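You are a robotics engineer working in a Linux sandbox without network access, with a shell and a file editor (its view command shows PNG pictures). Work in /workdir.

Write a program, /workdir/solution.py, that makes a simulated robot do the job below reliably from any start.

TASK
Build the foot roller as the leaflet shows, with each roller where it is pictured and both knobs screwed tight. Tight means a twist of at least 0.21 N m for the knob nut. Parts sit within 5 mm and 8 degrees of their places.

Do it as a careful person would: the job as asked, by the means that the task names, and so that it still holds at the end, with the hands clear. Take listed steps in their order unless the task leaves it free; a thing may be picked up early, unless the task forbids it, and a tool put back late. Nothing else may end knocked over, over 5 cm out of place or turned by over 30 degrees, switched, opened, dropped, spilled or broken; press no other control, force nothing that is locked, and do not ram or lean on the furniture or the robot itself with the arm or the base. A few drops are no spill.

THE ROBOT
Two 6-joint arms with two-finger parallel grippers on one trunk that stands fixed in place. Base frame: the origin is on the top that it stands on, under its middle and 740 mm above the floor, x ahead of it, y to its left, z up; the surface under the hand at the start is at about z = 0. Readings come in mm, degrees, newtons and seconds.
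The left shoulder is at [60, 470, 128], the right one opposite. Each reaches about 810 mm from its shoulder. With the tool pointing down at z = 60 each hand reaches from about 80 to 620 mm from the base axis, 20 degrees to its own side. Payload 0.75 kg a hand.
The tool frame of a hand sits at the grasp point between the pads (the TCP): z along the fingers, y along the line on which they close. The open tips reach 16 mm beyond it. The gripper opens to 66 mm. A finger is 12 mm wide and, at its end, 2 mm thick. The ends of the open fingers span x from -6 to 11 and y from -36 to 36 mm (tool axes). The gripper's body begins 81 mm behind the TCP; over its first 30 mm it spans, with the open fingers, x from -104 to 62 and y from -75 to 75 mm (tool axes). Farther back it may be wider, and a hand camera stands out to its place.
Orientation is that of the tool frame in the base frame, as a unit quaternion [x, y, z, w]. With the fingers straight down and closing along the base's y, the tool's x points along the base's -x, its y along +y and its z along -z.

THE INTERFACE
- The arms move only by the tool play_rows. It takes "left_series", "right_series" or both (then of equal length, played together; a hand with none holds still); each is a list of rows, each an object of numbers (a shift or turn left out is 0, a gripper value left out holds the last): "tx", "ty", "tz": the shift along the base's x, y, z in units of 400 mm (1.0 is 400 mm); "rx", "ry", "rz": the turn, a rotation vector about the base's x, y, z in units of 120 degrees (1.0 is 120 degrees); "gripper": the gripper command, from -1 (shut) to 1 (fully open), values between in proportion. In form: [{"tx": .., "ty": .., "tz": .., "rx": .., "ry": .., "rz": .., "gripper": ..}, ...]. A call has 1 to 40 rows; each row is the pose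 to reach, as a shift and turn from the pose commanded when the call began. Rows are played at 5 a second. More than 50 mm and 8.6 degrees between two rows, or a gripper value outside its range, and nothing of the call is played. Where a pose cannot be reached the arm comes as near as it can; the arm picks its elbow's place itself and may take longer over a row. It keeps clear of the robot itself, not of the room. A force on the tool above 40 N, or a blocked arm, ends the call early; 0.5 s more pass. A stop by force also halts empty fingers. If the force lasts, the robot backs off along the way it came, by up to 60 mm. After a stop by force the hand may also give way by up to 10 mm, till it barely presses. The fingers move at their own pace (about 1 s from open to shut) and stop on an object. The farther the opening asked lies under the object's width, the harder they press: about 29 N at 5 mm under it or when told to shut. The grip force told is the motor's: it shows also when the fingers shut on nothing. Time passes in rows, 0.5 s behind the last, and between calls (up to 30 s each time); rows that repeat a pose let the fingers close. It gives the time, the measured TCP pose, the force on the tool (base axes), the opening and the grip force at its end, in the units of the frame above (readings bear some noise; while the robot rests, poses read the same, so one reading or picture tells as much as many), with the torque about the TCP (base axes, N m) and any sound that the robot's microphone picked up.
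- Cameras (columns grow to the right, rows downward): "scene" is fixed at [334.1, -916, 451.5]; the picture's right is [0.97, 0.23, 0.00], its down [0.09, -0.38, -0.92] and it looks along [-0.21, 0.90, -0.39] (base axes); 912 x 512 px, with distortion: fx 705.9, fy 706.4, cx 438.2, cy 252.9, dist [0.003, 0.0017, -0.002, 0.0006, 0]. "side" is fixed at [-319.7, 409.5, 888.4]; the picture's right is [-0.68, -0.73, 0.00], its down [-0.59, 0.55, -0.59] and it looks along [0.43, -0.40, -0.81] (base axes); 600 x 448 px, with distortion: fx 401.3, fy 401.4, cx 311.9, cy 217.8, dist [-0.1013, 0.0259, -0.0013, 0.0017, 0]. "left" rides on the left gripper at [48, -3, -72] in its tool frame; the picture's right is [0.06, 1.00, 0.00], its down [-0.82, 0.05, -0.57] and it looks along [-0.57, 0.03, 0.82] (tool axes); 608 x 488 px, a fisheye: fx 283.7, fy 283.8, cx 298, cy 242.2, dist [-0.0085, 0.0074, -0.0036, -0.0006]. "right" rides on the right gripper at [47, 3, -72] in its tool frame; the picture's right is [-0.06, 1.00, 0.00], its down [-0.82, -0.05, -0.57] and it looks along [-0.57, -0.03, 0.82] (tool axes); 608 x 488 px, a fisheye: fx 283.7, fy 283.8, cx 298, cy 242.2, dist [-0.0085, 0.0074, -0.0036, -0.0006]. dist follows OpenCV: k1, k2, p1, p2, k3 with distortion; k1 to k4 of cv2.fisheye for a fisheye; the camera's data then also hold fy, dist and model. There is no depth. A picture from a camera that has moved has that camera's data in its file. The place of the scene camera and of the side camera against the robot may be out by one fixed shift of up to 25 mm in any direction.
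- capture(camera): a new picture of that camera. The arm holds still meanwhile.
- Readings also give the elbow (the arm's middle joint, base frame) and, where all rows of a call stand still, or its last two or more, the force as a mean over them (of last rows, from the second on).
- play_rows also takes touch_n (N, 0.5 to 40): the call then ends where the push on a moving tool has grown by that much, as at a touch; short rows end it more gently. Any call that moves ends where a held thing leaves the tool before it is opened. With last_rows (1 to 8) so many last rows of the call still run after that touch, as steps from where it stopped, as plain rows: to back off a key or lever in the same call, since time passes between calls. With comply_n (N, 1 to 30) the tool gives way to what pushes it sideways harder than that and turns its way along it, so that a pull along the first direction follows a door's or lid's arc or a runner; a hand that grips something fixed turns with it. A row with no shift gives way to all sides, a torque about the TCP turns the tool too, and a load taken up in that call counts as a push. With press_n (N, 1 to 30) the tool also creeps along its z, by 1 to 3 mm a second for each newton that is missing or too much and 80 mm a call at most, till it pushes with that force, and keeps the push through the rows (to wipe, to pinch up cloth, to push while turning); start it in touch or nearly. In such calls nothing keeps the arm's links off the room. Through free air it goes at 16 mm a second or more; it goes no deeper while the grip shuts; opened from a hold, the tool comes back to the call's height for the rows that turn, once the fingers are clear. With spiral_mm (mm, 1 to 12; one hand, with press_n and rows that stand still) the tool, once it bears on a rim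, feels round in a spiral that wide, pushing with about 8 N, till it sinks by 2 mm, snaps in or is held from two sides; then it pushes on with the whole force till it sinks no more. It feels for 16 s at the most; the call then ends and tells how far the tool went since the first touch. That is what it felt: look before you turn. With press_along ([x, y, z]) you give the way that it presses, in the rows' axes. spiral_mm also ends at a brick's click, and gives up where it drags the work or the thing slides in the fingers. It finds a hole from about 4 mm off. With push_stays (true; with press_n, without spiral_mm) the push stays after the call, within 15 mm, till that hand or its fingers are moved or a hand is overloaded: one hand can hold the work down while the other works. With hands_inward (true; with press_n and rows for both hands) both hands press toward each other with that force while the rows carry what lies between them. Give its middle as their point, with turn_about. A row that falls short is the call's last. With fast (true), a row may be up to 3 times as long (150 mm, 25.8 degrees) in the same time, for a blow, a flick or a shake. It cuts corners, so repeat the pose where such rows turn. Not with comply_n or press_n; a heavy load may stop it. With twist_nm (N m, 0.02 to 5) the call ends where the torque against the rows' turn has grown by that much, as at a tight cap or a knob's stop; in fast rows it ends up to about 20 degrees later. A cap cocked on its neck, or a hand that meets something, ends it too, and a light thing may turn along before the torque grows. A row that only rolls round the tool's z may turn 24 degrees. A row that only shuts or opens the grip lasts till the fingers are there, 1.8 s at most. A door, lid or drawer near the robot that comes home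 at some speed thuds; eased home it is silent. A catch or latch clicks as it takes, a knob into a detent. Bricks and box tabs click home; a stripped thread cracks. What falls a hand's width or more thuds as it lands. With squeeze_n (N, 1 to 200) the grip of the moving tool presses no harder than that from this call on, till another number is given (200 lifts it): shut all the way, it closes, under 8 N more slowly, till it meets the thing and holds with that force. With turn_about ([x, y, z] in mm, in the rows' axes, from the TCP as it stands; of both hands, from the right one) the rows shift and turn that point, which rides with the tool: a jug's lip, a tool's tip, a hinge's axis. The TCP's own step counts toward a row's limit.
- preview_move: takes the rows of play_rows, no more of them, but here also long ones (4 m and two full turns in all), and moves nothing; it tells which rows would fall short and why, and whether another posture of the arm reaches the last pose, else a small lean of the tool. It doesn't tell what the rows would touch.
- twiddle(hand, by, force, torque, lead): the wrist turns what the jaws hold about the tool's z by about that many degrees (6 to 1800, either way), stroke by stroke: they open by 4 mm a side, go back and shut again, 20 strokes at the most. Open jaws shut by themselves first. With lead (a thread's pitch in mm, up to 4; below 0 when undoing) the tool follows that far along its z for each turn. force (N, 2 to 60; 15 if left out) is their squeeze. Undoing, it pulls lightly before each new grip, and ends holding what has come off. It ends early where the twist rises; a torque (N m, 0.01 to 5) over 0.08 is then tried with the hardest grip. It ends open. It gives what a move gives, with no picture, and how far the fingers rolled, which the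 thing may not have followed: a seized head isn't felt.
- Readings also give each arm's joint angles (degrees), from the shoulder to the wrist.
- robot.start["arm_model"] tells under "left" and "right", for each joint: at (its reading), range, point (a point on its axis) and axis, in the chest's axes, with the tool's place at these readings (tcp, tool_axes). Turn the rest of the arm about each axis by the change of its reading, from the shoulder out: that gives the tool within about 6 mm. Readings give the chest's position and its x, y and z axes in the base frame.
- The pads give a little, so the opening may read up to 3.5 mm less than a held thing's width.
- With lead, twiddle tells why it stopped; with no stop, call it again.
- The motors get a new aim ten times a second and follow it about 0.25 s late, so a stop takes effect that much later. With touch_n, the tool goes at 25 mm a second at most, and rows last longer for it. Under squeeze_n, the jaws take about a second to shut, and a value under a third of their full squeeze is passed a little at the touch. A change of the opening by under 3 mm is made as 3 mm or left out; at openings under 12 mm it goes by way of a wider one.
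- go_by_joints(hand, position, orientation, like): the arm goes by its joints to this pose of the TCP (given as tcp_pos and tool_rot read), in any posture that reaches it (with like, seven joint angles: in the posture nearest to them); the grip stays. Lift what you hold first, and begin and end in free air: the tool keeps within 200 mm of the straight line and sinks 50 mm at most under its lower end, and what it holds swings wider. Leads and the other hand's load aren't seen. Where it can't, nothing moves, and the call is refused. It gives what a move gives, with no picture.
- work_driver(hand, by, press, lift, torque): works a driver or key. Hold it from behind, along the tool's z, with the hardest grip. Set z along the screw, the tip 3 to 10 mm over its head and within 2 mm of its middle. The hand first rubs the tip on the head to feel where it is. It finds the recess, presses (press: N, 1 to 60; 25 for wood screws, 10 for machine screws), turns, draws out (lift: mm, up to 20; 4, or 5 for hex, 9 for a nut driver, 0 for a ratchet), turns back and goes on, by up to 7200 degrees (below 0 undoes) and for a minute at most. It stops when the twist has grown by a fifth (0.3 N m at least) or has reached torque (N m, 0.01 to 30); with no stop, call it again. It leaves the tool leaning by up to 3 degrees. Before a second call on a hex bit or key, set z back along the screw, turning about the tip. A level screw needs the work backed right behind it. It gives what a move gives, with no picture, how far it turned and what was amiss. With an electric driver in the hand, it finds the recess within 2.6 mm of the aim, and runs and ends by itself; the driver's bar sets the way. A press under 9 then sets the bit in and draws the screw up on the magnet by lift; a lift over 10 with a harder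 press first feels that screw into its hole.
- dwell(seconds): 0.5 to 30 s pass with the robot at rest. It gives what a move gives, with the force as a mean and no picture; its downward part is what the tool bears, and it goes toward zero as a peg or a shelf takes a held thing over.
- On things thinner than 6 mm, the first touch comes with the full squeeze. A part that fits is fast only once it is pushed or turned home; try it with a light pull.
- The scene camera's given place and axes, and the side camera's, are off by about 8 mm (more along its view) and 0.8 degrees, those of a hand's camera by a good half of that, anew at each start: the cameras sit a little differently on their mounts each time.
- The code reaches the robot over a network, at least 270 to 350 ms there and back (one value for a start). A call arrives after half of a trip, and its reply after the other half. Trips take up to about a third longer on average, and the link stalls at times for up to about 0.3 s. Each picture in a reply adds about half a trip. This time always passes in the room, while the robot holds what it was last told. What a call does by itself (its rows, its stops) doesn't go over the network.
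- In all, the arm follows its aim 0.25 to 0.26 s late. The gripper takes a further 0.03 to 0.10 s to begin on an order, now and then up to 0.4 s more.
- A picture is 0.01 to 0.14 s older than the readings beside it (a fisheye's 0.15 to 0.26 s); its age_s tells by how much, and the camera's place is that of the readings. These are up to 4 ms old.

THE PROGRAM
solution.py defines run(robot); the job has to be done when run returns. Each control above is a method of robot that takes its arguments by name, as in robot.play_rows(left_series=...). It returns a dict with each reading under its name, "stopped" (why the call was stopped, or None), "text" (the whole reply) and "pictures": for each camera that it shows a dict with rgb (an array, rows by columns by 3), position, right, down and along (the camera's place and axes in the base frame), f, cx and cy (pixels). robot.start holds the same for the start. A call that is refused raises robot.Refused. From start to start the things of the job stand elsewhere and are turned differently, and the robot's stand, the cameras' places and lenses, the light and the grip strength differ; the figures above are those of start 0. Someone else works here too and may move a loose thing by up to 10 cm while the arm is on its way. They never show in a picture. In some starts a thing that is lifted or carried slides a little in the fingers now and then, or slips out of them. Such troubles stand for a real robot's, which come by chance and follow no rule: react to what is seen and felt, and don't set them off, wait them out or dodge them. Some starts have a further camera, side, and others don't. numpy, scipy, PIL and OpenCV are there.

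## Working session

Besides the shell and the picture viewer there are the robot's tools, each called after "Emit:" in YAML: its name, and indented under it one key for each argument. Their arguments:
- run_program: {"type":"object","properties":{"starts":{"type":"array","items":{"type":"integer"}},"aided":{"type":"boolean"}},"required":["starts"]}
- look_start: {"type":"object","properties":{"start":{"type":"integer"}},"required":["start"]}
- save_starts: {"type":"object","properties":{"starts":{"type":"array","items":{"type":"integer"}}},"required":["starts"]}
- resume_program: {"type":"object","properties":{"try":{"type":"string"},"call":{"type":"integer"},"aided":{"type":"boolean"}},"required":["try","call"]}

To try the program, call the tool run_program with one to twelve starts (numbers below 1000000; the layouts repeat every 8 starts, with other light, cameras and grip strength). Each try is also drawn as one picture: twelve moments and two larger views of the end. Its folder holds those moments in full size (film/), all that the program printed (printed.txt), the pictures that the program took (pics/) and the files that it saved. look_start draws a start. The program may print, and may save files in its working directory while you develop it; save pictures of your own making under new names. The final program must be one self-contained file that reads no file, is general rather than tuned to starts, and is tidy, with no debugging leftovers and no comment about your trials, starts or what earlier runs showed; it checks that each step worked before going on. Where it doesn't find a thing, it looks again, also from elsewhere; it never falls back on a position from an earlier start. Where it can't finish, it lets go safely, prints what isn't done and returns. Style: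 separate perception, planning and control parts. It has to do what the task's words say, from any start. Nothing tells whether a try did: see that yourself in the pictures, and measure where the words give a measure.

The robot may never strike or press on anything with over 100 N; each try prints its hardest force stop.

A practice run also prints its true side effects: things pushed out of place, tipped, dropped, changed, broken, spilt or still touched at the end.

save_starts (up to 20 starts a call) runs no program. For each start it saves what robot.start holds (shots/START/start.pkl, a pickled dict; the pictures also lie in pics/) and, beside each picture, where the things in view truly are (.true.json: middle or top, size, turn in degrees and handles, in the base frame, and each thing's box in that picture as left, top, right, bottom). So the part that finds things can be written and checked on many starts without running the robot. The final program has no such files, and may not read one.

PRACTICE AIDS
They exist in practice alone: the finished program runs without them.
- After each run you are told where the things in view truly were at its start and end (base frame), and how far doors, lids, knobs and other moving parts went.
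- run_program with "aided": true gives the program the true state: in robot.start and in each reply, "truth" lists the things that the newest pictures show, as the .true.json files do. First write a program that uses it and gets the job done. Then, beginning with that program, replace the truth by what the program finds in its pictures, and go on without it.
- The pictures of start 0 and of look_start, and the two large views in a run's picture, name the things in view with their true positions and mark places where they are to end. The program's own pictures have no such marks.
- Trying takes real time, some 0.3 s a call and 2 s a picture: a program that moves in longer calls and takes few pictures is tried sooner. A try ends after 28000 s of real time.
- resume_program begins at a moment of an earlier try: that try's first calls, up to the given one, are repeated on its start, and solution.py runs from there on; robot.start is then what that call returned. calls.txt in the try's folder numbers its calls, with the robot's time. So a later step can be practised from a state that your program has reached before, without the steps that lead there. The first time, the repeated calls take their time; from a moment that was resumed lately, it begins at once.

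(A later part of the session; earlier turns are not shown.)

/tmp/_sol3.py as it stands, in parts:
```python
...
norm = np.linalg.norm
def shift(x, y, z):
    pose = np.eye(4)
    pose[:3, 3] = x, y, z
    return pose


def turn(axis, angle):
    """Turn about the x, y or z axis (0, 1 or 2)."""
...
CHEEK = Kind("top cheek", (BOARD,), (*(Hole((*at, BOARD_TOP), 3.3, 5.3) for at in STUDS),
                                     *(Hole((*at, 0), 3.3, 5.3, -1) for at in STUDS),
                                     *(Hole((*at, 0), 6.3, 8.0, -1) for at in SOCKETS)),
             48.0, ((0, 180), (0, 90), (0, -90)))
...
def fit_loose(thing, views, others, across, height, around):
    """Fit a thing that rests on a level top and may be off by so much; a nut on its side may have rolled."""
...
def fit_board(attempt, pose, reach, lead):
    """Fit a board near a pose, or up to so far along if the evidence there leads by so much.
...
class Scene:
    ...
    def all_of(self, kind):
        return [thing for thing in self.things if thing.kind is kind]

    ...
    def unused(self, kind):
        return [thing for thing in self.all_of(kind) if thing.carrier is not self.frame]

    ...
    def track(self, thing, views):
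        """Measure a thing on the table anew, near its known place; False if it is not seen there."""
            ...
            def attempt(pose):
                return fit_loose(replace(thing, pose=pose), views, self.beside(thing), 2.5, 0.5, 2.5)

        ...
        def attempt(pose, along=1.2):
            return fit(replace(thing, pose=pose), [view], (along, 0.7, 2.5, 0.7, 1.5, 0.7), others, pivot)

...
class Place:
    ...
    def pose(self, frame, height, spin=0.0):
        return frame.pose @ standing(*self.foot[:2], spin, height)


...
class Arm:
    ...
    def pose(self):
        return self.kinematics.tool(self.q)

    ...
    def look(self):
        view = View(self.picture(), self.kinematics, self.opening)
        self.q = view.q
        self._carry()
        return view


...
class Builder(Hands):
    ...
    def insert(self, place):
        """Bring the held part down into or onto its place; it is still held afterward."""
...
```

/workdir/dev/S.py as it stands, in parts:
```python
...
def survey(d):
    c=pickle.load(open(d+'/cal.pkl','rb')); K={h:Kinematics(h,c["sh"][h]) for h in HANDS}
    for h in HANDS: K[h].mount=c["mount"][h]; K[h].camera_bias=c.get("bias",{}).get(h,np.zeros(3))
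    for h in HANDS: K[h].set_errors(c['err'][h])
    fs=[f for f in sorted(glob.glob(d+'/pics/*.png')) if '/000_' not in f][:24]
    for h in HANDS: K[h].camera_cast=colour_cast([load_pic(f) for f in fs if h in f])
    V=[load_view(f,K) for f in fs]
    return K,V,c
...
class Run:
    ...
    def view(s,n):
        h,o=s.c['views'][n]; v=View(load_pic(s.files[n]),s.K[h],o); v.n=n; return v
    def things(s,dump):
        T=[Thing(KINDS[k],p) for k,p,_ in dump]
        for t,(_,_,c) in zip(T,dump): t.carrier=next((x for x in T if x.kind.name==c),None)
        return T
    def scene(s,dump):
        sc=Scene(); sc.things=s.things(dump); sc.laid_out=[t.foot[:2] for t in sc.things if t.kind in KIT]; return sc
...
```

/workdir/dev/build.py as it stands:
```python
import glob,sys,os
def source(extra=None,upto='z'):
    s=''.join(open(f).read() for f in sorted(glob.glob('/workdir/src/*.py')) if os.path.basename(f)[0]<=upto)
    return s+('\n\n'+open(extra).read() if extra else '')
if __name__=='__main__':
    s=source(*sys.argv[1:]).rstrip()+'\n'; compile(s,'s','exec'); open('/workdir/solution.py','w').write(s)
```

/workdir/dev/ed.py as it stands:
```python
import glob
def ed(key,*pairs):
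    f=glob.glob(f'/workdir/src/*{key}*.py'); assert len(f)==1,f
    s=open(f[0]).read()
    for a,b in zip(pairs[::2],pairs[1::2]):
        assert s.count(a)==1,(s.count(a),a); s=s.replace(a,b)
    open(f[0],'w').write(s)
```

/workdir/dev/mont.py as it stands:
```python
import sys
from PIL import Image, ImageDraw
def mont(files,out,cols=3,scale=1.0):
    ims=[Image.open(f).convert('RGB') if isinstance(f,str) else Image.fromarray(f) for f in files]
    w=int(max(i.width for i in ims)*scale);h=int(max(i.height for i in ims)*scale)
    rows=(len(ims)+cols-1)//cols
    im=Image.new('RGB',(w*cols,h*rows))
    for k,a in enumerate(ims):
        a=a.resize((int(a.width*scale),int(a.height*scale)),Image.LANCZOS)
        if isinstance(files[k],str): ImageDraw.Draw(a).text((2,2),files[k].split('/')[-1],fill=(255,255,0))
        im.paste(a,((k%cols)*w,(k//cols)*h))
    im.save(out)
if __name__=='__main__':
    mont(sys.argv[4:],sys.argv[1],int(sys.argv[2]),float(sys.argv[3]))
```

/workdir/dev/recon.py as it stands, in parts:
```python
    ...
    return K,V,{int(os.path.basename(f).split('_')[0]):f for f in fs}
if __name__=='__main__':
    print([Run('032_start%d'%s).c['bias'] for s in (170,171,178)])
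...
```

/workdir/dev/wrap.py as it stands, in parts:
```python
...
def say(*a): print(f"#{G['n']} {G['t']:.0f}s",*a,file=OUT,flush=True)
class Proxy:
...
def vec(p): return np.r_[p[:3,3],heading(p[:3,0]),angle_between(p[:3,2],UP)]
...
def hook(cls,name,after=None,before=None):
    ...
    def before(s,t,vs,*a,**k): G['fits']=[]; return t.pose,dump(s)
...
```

View /tmp/a.png

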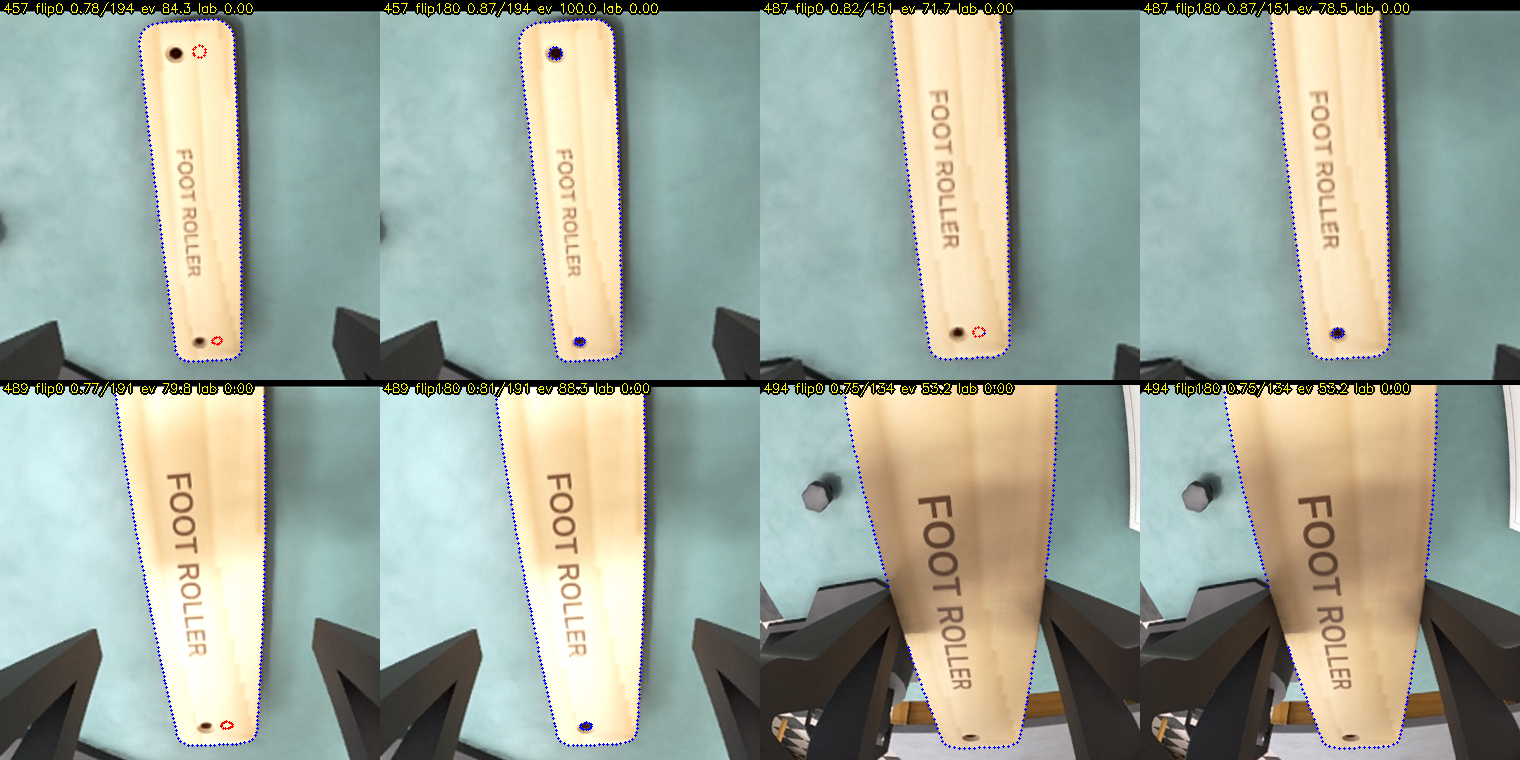

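```bash
cd /workdir/runs; for d in 035_*; do echo "== $d"; grep -h -A4 "INJECT" $d/out.txt | grep "INJECT\|STOCK" | sed "s/array//g; s/, '')//g; s/  */ /g" | cut -c1-330; done; grep -h "TIGHT" 035_*/out.txt | awk '{printf "%s ", $4}'; echo; grep -c "line_up" 035_*/out.txt | tr '\n' ' '
```

```text
== 035_start180
#335 719s INJECT [('knobbed roller', ([ 152.9, -251.1, 0.9, 0.0, 0.0])), ('knobbed roller', ([ 59.4, -184.4, 0.2, 0.0, 0.0]))]
#350 765s STOCK [('knobbed roller', ([ 59.6, -184.3, 1.3, 0.0, 0.0]), ('knobbed roller', ([ 152.8, -251.0, 1.1, 0.0, 0.0])] missing []
#615 1327s INJECT [('knob nut', ([ 75.2, -250.2, 0.0, 60.0, 0.0]))]
== 035_start181
#209 460s INJECT [('knobbed roller', ([236.6, 187.9, 1.3, 0.0, 0.0])), ('knobbed roller', ([154.1, 159.5, 1.1, 0.0, 0.0])), ('knobbed roller', ([333.2, 194.3, 1.1, 0.0, 0.0]))]
#223 494s STOCK [('knobbed roller', ([334.3, 193.7, 0.3, 0.0, 0.0]), ('knobbed roller', ([236.6, 187.8, 1.1, 0.0, 0.0]), ('knobbed roller', ([153.9, 159.3, 0.9, 0.0, 0.0])] missing []
#634 1318s INJECT [('knob nut', ([253.6, 56.5, 1.4, 22.7, 0.0]))]
== 035_start182
#56 137s INJECT [('axle', ([268.8, 294.7, 6.2, 89.6, 0.2])), ('axle', ([269.0, 340.8, 6.0, 89.6, 0.1])), ('axle', ([269.4, 386.7, 6.0, 89.6, 0.1]))]
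#632 1284s INJECT [('knob nut', ([75.1, 91.5, 1.6, 23.3, 0.0]))]
== 035_start183
#284 586s INJECT [('ribbed roller', ([ 69.4, 275.4, 2.4, 0.0, 0.0])), ('ribbed roller', ([ 40.1, 196.9, 1.7, 0.0, 0.0]))]
#298 622s STOCK [('ribbed roller', ([ 70.1, 276.0, 1.8, 0.0, 0.0]), ('ribbed roller', ([ 40.5, 197.4, 1.4, 0.0, 0.0])] missing []
#625 1304s INJECT [('knob nut', ([104.9, -13.1, 0.9, 6.7, 0.0]))]
== 035_start184
#219 474s INJECT [('knobbed roller', ([ -5.6, -109.8, 0.2, 0.0, 0.0])), ('knobbed roller', ([ 78.0, -228.6, 0.1, 0.0, 0.0])), ('knobbed roller', ([ 88.7, -163.1, -0.1, 0.0, 0.0]))]
#233 508s STOCK [('knobbed roller', ([ -6.1, -109.6, -0.1, 0.0, 0.0]), ('knobbed roller', ([ 88.6, -163.2, 0.0, 0.0, 0.0]), ('knobbed roller', ([ 77.8, -228.6, 0.1, 0.0, 0.0])] missing []
#611 1284s INJECT [('knob nut', ([ 78.0, -107.4, -0.2, 0.6, 0.0]))]
== 035_start185
#271 595s INJECT [('knobbed roller', ([ 147.8, -237.9, 0.4, 0.0, 0.0])), ('knobbed roller', ([ 0.5, -146.0, 0.2, 0.0, 0.0])), ('knobbed roller', ([ 38.0, -230.1, 0.3, 0.0, 0.0]))]
#285 632s STOCK [('knobbed roller', ([ 0.6, -145.7, 0.1, 0.0, 0.0]), ('knobbed roller', ([ 38.1, -229.9, 0.3, 0.0, 0.0]), ('knobbed roller', ([ 147.9, -237.7, 0.6, 0.0, 0.0])] missing []
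#666 1452s INJECT [('knob nut', ([ 226.0, -199.7, 0.0, 30.0, 0.0]))]
== 035_start186
#444 945s INJECT [('top cheek', ([ 59.4, 199.9, 0.0, 101.6, 0.0]))]
#458 980s STOCK [('top cheek', ([ 59.0, 199.5, -0.9, 101.6, 0.0])] missing []
#642 1375s INJECT [('knob nut', ([276.0, -49.2, 0.0, 30.0, 0.0]))]
== 035_start187
#339 736s INJECT [('knobbed roller', ([ 170.6, -210.6, 1.3, 0.0, 0.0])), ('knobbed roller', ([ 96.7, -183.0, 1.2, 0.0, 0.0]))]
#353 780s STOCK [('knobbed roller', ([ 96.6, -182.8, 1.0, 0.0, 0.0]), ('knobbed roller', ([ 170.6, -210.5, 1.1, 0.0, 0.0])] missing []
#611 1351s INJECT [('knob nut', ([ 54.9, -110.3, 0.8, -23.0, 0.0]))]
== 035_start188
#428 931s INJECT [('top cheek', ([ 227.1, -258.0, 1.7, -93.8, 0.0]))]
#442 968s STOCK [('top cheek', ([ 229.7, -219.6, 2.0, 86.0, 0.0])] missing []
== 035_start189
#169 358s INJECT [('long roller', ([ 262.0, -325.8, 1.2, 0.0, 0.0])), ('long roller', ([237.9, 314.4, 0.9, 0.0, 0.0]))]
#182 389s STOCK [('long roller', ([ 262.8, -325.8, 1.0, 0.0, 0.0]), ('long roller', ([237.0, 317.2, -0.9, 0.0, 0.0])] missing []
#611 1256s INJECT [('knob nut', ([254.3, 57.3, 1.2, 22.5, 0.0]))]
== 035_start190
#249 531s INJECT [('ribbed roller', ([ 79.0, 340.7, 0.3, 0.0, 0.0])), ('ribbed roller', ([166.1, 227.6, 0.9, 0.0, 0.0])), ('ribbed roller', ([-18.8, 164.5, 0.7, 0.0, 0.0]))]
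#262 571s STOCK [('ribbed roller', ([ 79.4, 340.2, 0.8, 0.0, 0.0]), ('ribbed roller', ([166.0, 227.6, 1.2, 0.0, 0.0]), ('ribbed roller', ([-18.5, 164.3, 1.1, 0.0, 0.0])] missing []
#604 1286s INJECT [('knob nut', ([75.1, 90.9, 0.6, 23.9, 0.0]))]
== 035_start5186
#406 872s INJECT [('ribbed roller', ([ 261.7, -165.4, 1.1, 0.0, 0.0]))]
#420 907s STOCK [('ribbed roller', ([ 261.6, -165.5, 0.9, 0.0, 0.0])] missing []
#636 1370s INJECT [('knob nut', ([274.8, -49.6, 0.0, 30.0, 0.0]))]
0.48 0.47 0.47 0.45 0.46 0.47 0.46 0.44 0.44 0.44 0.46 0.45 0.45 0.44 0.45 0.47 0.48 0.44 0.45 0.47 0.45 0.44 
035_start180/out.txt:16 035_start181/out.txt:16 035_start182/out.txt:16 035_start183/out.txt:16 035_start184/out.txt:16 035_start185/out.txt:16 035_start186/out.txt:16 035_start187/out.txt:16 035_start188/out.txt:46 035_start189/out.txt:16 035_start190/out.txt:16 035_start5186/out.txt:16 
```

```bash
cd /workdir/dev; cat > evalflip.py <<'E'
from S import *
from multiprocessing import Pool
def one(d):
    try: R=Run(d)
    except Exception as e: return []
    out=[]
    for f in R.fits:
        if f['kind']=='top cheek' and f['tag']=='track' and f['ok'] and all(n in R.files for n,_,_ in f['views']):
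            V=[R.view(n) for n,_,_ in f['views']]; T=R.things(f['scene']); t=next(x for x in T if x.kind is CHEEK); t.pose=f['pose']
            e=[fit_loose(replace(t,pose=t.pose@turn(2,a)),V,[x for x in T if x is not t],2.5,.5,2.5).evidence for a in (0,180)]
            out.append((os.path.basename(d),f['n'],round(e[1]-e[0],1)))
    return out
if __name__=='__main__':
    ds=[d for r in ('025','026','027','028','030','032','035') for d in sorted(glob.glob(f'/workdir/runs/{r}_*')) if os.path.exists(d+'/cal.pkl')]
    with Pool(4) as p: rs=sum(p.map(one,ds),[])
    print(len(ds),len(rs)); rs.sort(key=lambda r:-r[2]); print(rs[:30]); print(np.percentile([r[2] for r in rs],[0,10,50,90]))
E
nproc; time python3 evalflip.py
```

```text
2
47 79
[('035_start188', 457, np.float64(15.7)), ('035_start188', 917, np.float64(14.4)), ('035_start188', 713, np.float64(9.3)), ('035_start188', 711, np.float64(8.8)), ('035_start188', 489, np.float64(8.5)), ('035_start188', 919, np.float64(8.1)), ('035_start188', 487, np.float64(6.8)), ('032_start177', 451, np.float64(-5.3)), ('032_start174', 407, np.float64(-5.6)), ('035_start180', 440, np.float64(-5.8)), ('035_start5186', 462, np.float64(-5.8)), ('030_start159', 440, np.float64(-5.9)), ('035_start181', 420, np.float64(-5.9)), ('028_start143', 470, np.float64(-6.1)), ('035_start186', 472, np.float64(-6.1)), ('032_start175', 440, np.float64(-6.2)), ('030_start157', 470, np.float64(-6.3)), ('032_start171', 416, np.float64(-6.3)), ('032_start172', 467, np.float64(-6.3)), ('032_start178', 452, np.float64(-6.3)), ('035_start183', 460, np.float64(-6.3)), ('030_start166', 430, np.float64(-6.4)), ('030_start167', 431, np.float64(-6.4)), ('030_start162', 427, np.float64(-6.5)), ('032_start179', 410, np.float64(-6.5)), ('032_start169', 462, np.float64(-6.7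)), ('030_start156', 446, np.float64(-6.8)), ('035_start187', 446, np.float64(-6.8)), ('030_start158', 424, np.float64(-6.9)), ('032_start170', 443, np.float64(-6.9))]
[-14.    -9.4   -7.4   -5.54]
real	0m5.539s
user	0m8.036s
sys	0m1.527s
```

```bash
cd /workdir/dev; python3 - <<'E'
from ed import ed
ed('g_scene',
'''            result = fit_board(attempt, thing.pose, 104, 3) if thing.kind is CHEEK else attempt(thing.pose)
''',
'''            result = fit_cheek(attempt, thing.pose) if thing.kind is CHEEK else attempt(thing.pose)
''')
ed('e_fit',
'''        return attempt(attempt(rival.pose).pose)
    return near
''',
'''        return attempt(attempt(rival.pose).pose)
    return near


def fit_cheek(attempt, pose):
    """Fit the cheek either way round; from above, only its holes tell its ends apart."""
    near = fit_board(attempt, pose, 104, 3)
    rival = attempt(near.pose @ turn(2, 180))
    return rival if rival.evidence > near.evidence + 3 else near
''')
ed('p_job',
'''        scene, before, view = self.scene, thing.middle, self.arm.look()
''','''        scene, before, view = self.scene, replace(thing), self.arm.look()
''',
'''        if norm(thing.middle - before) > 10:
''','''        if norm(thing.middle - before.middle) > 10 or thing.pose[:3, 0] @ before.pose[:3, 0] < 0:
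''')
E
grep -n "\.pose\[.*\] *[-+]\?= " ../src/*.py; cd ../runs; grep -H "relocate" 0*/out.txt | cut -c1-170 | tail -20; cat 0*/printed.txt | grep -v "^The foot\|^#" | sed 's/^[^:]*: //' | sort | uniq -c | sort -rn | head -40
```

```text
018_start105/out.txt:#625 1511s    relocate frame FAIL 0.29/133 [193.6  20.9  -0.3 -84.6   0.0] d [-149.3   44.8    0.0] 
018_start105/out.txt:#636 1554s    relocate frame FAIL 0.12/1462 [193.6  20.9  -0.3 -84.6   0.0] d [ -7.9 -62.2   0.0] 
018_start105/out.txt:#659 1618s    relocate frame FAIL 0.33/160 [193.6  20.9  -0.3 -84.6   0.0] d [-81.9  -7.1   0.0] 
018_start105/out.txt:#661 1631s    relocate frame FAIL 0.32/153 [193.6  20.9  -0.3 -84.6   0.0] d [-81.4 -16.9   0.0] 
018_start105/out.txt:#663 1642s    relocate frame FAIL 0.32/24 [193.6  20.9  -0.3 -84.6   0.0] d [-75.9 -43.9   0.0] 
018_start105/out.txt:#674 1685s    relocate frame FAIL 0.09/1663 [193.6  20.9  -0.3 -84.6   0.0] d [-0.1 -9.8  0.0] 
018_start105/out.txt:#677 1700s    relocate frame FAIL 0.54/17 [193.6  20.9  -0.3 -84.6   0.0] d [-73.4 -52.1   0.0] 
018_start105/out.txt:#679 1713s    relocate frame FAIL 0.45/42 [193.6  20.9  -0.3 -84.6   0.0] d [-74.1 -57.7   0.0] 
018_start105/out.txt:#681 1725s    relocate frame FAIL 0.42/41 [193.6  20.9  -0.3 -84.6   0.0] d [-100.4  -39.2    0.0] 
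025_start143/out.txt:#489 1068s    relocate frame FAIL 0.00/0 [200.4   4.9   2.1 -91.9   0.0] d [0.0 0.0 0.0] 
025_start143/out.txt:#491 1076s    relocate frame FAIL 0.00/0 [200.4   4.9   2.1 -91.9   0.0] d [ 0.0 -0.0  0.0] 
025_start143/out.txt:#493 1083s    relocate frame FAIL 0.00/0 [200.4   4.9   2.1 -91.9   0.0] d [ 0.0 -0.0  0.0] 
025_start143/out.txt:#508 1133s    relocate frame FAIL 0.00/0 [200.4   4.9   2.1 -91.9   0.0] d [0.0 0.0 0.0] 
025_start143/out.txt:#510 1141s    relocate frame FAIL 0.00/0 [200.4   4.9   2.1 -91.9   0.0] d [ 0.0 -0.0  0.0] 
025_start143/out.txt:#512 1148s    relocate frame FAIL 0.00/0 [200.4   4.9   2.1 -91.9   0.0] d [0.0 0.0 0.0] 
025_start143/out.txt:#601 1390s    relocate frame FAIL 0.00/0 [200.5   4.8   2.1 -91.9   0.0] d [ 0.0 -0.0  0.0] 
025_start143/out.txt:#603 1399s    relocate frame FAIL 0.00/0 [200.5   4.8   2.1 -91.9   0.0] d [-0.0 -0.0  0.0] 
025_start143/out.txt:#605 1410s    relocate frame FAIL 0.00/0 [200.5   4.8   2.1 -91.9   0.0] d [-0.0 -0.0  0.0] 
025_start143/out.txt:#619 1459s    relocate frame ok 0.52/118 [  57.9   76.4    2.1 -179.7    0.0] d [-142.5   71.5    0.0] 
025_start143/out.txt:#630 1499s    relocate frame ok 0.65/1752 [201.0   4.6   2.1 -91.8   0.0] d [143.1 -71.8   0.0] 
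     34 no knob nut can be fetched
     13 the top cheek is not where it was
     13 the knob nut is not where it was
     10 66.0
      9 the frame was not seen clearly
      8 the long roller was not gripped
      8 0.0
      8   File "solution.py", line 1831, in g
      8     r=f(s,*a,**k)
      7 [[1.0, 0.0, 0.0], [0.0, 1.0, 0.0], [0.0, 0.0, 1.0]]
      6 0.1
      5 the top cheek does not go into place
      5 the ribbed roller is not where it was
      5 the knobbed roller slipped out of the fingers
      5 no knobbed roller can be fetched
      5 no axle can be fetched
      5 Traceback (most recent call last):
      5   File "<frozen runpy>", line 88, in _run_code
      5   File "<frozen runpy>", line 203, in _run_module_as_main
      4 the long roller slipped out of the fingers
      4 [-0.1, -0.1, 128.1]
      4 66.1
      4     ~~~~~~~~~^^^^^^^
      3 the place of the top cheek cannot be reached with this grip
      3 right knob nut
      3 no top cheek can be fetched
      3 no ribbed roller can be fetched
      3 [98.2, -470.0, 431.1]
      3 [0.0, 1.0, 0.0, -0.005]
      2 top cheek, left knob nut, right knob nut
      2 the way is out of reach
      2 the top cheek slipped out of the fingers
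      2 the top cheek has shifted in the fingers
      2 the right knob nut is not seen at its place
      2 the ribbed roller of step 4 does not go into place
      2 rows}, **options))
      2 row 4 steps farther than a row can; nothing moved
      2 cap ['stopped', 'text', 'taken', 'truth', 'pictures'] None 1.08
```

```bash
cd /workdir/dev; cat wrap.py > wrap2.py; cat >> wrap2.py <<'E'
def _phantom(s,p):
    if p.kind is CHEEK and 'inject' not in G:
        G['inject']=mode=int(abs(s.kinematics[0].errors).sum()*1000)%3; t=s.scene.unused(CHEEK)[0]; say('INJECT',mode,vec(t.pose))
        t.pose=t.pose@turn(2,180) if mode==0 else shift(2000,0,0)@t.pose
hook(Builder,'fetch',before=_phantom)
E
cat > t188b.py <<'E'
from S import *
R=Run('035_start188')
for f in R.fits:
    if f['kind']=='top cheek' and f['tag']=='track':
        V=[R.view(n) for n,_,_ in f['views']]; sc=R.scene(f['scene']); t=sc.all_of(CHEEK)[0]; t.pose=f['before']; b=vec(t.pose); print(f['n'],sc.track(t,V),b,vec(t.pose))
E
python3 t188b.py; python3 build.py wrap2.py; python3 -c "
import sys; sys.path.insert(0,'/workdir'); import os; os.chdir('/tmp'); import solution"
```

```text
457 True [ 229.7  -219.57    1.98   85.96    0.  ] [ 227.5  -257.37    2.31  -93.92    0.  ]
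487 True [ 227.51 -257.4     2.39   86.12    0.  ] [ 227.46 -257.07    2.44  -93.87    0.  ]
489 True [ 227.44 -257.38    2.41   86.13    0.  ] [ 227.75 -256.89    1.8   -93.94    0.  ]
711 True [  73.96 -148.98    0.   -120.74    0.  ] [  75.83 -149.71    0.92   60.06    0.  ]
713 True [  75.47 -150.34    0.61 -119.94    0.  ] [  75.87 -149.35    1.23   60.08    0.  ]
917 True [  50.55  198.71    0.   -120.2     0.  ] [ 49.51 196.48   0.49  60.06   0.  ]
919 True [  49.59  196.57    0.4  -119.95    0.  ] [ 49.8  197.54   0.62  60.06   0.  ]
```

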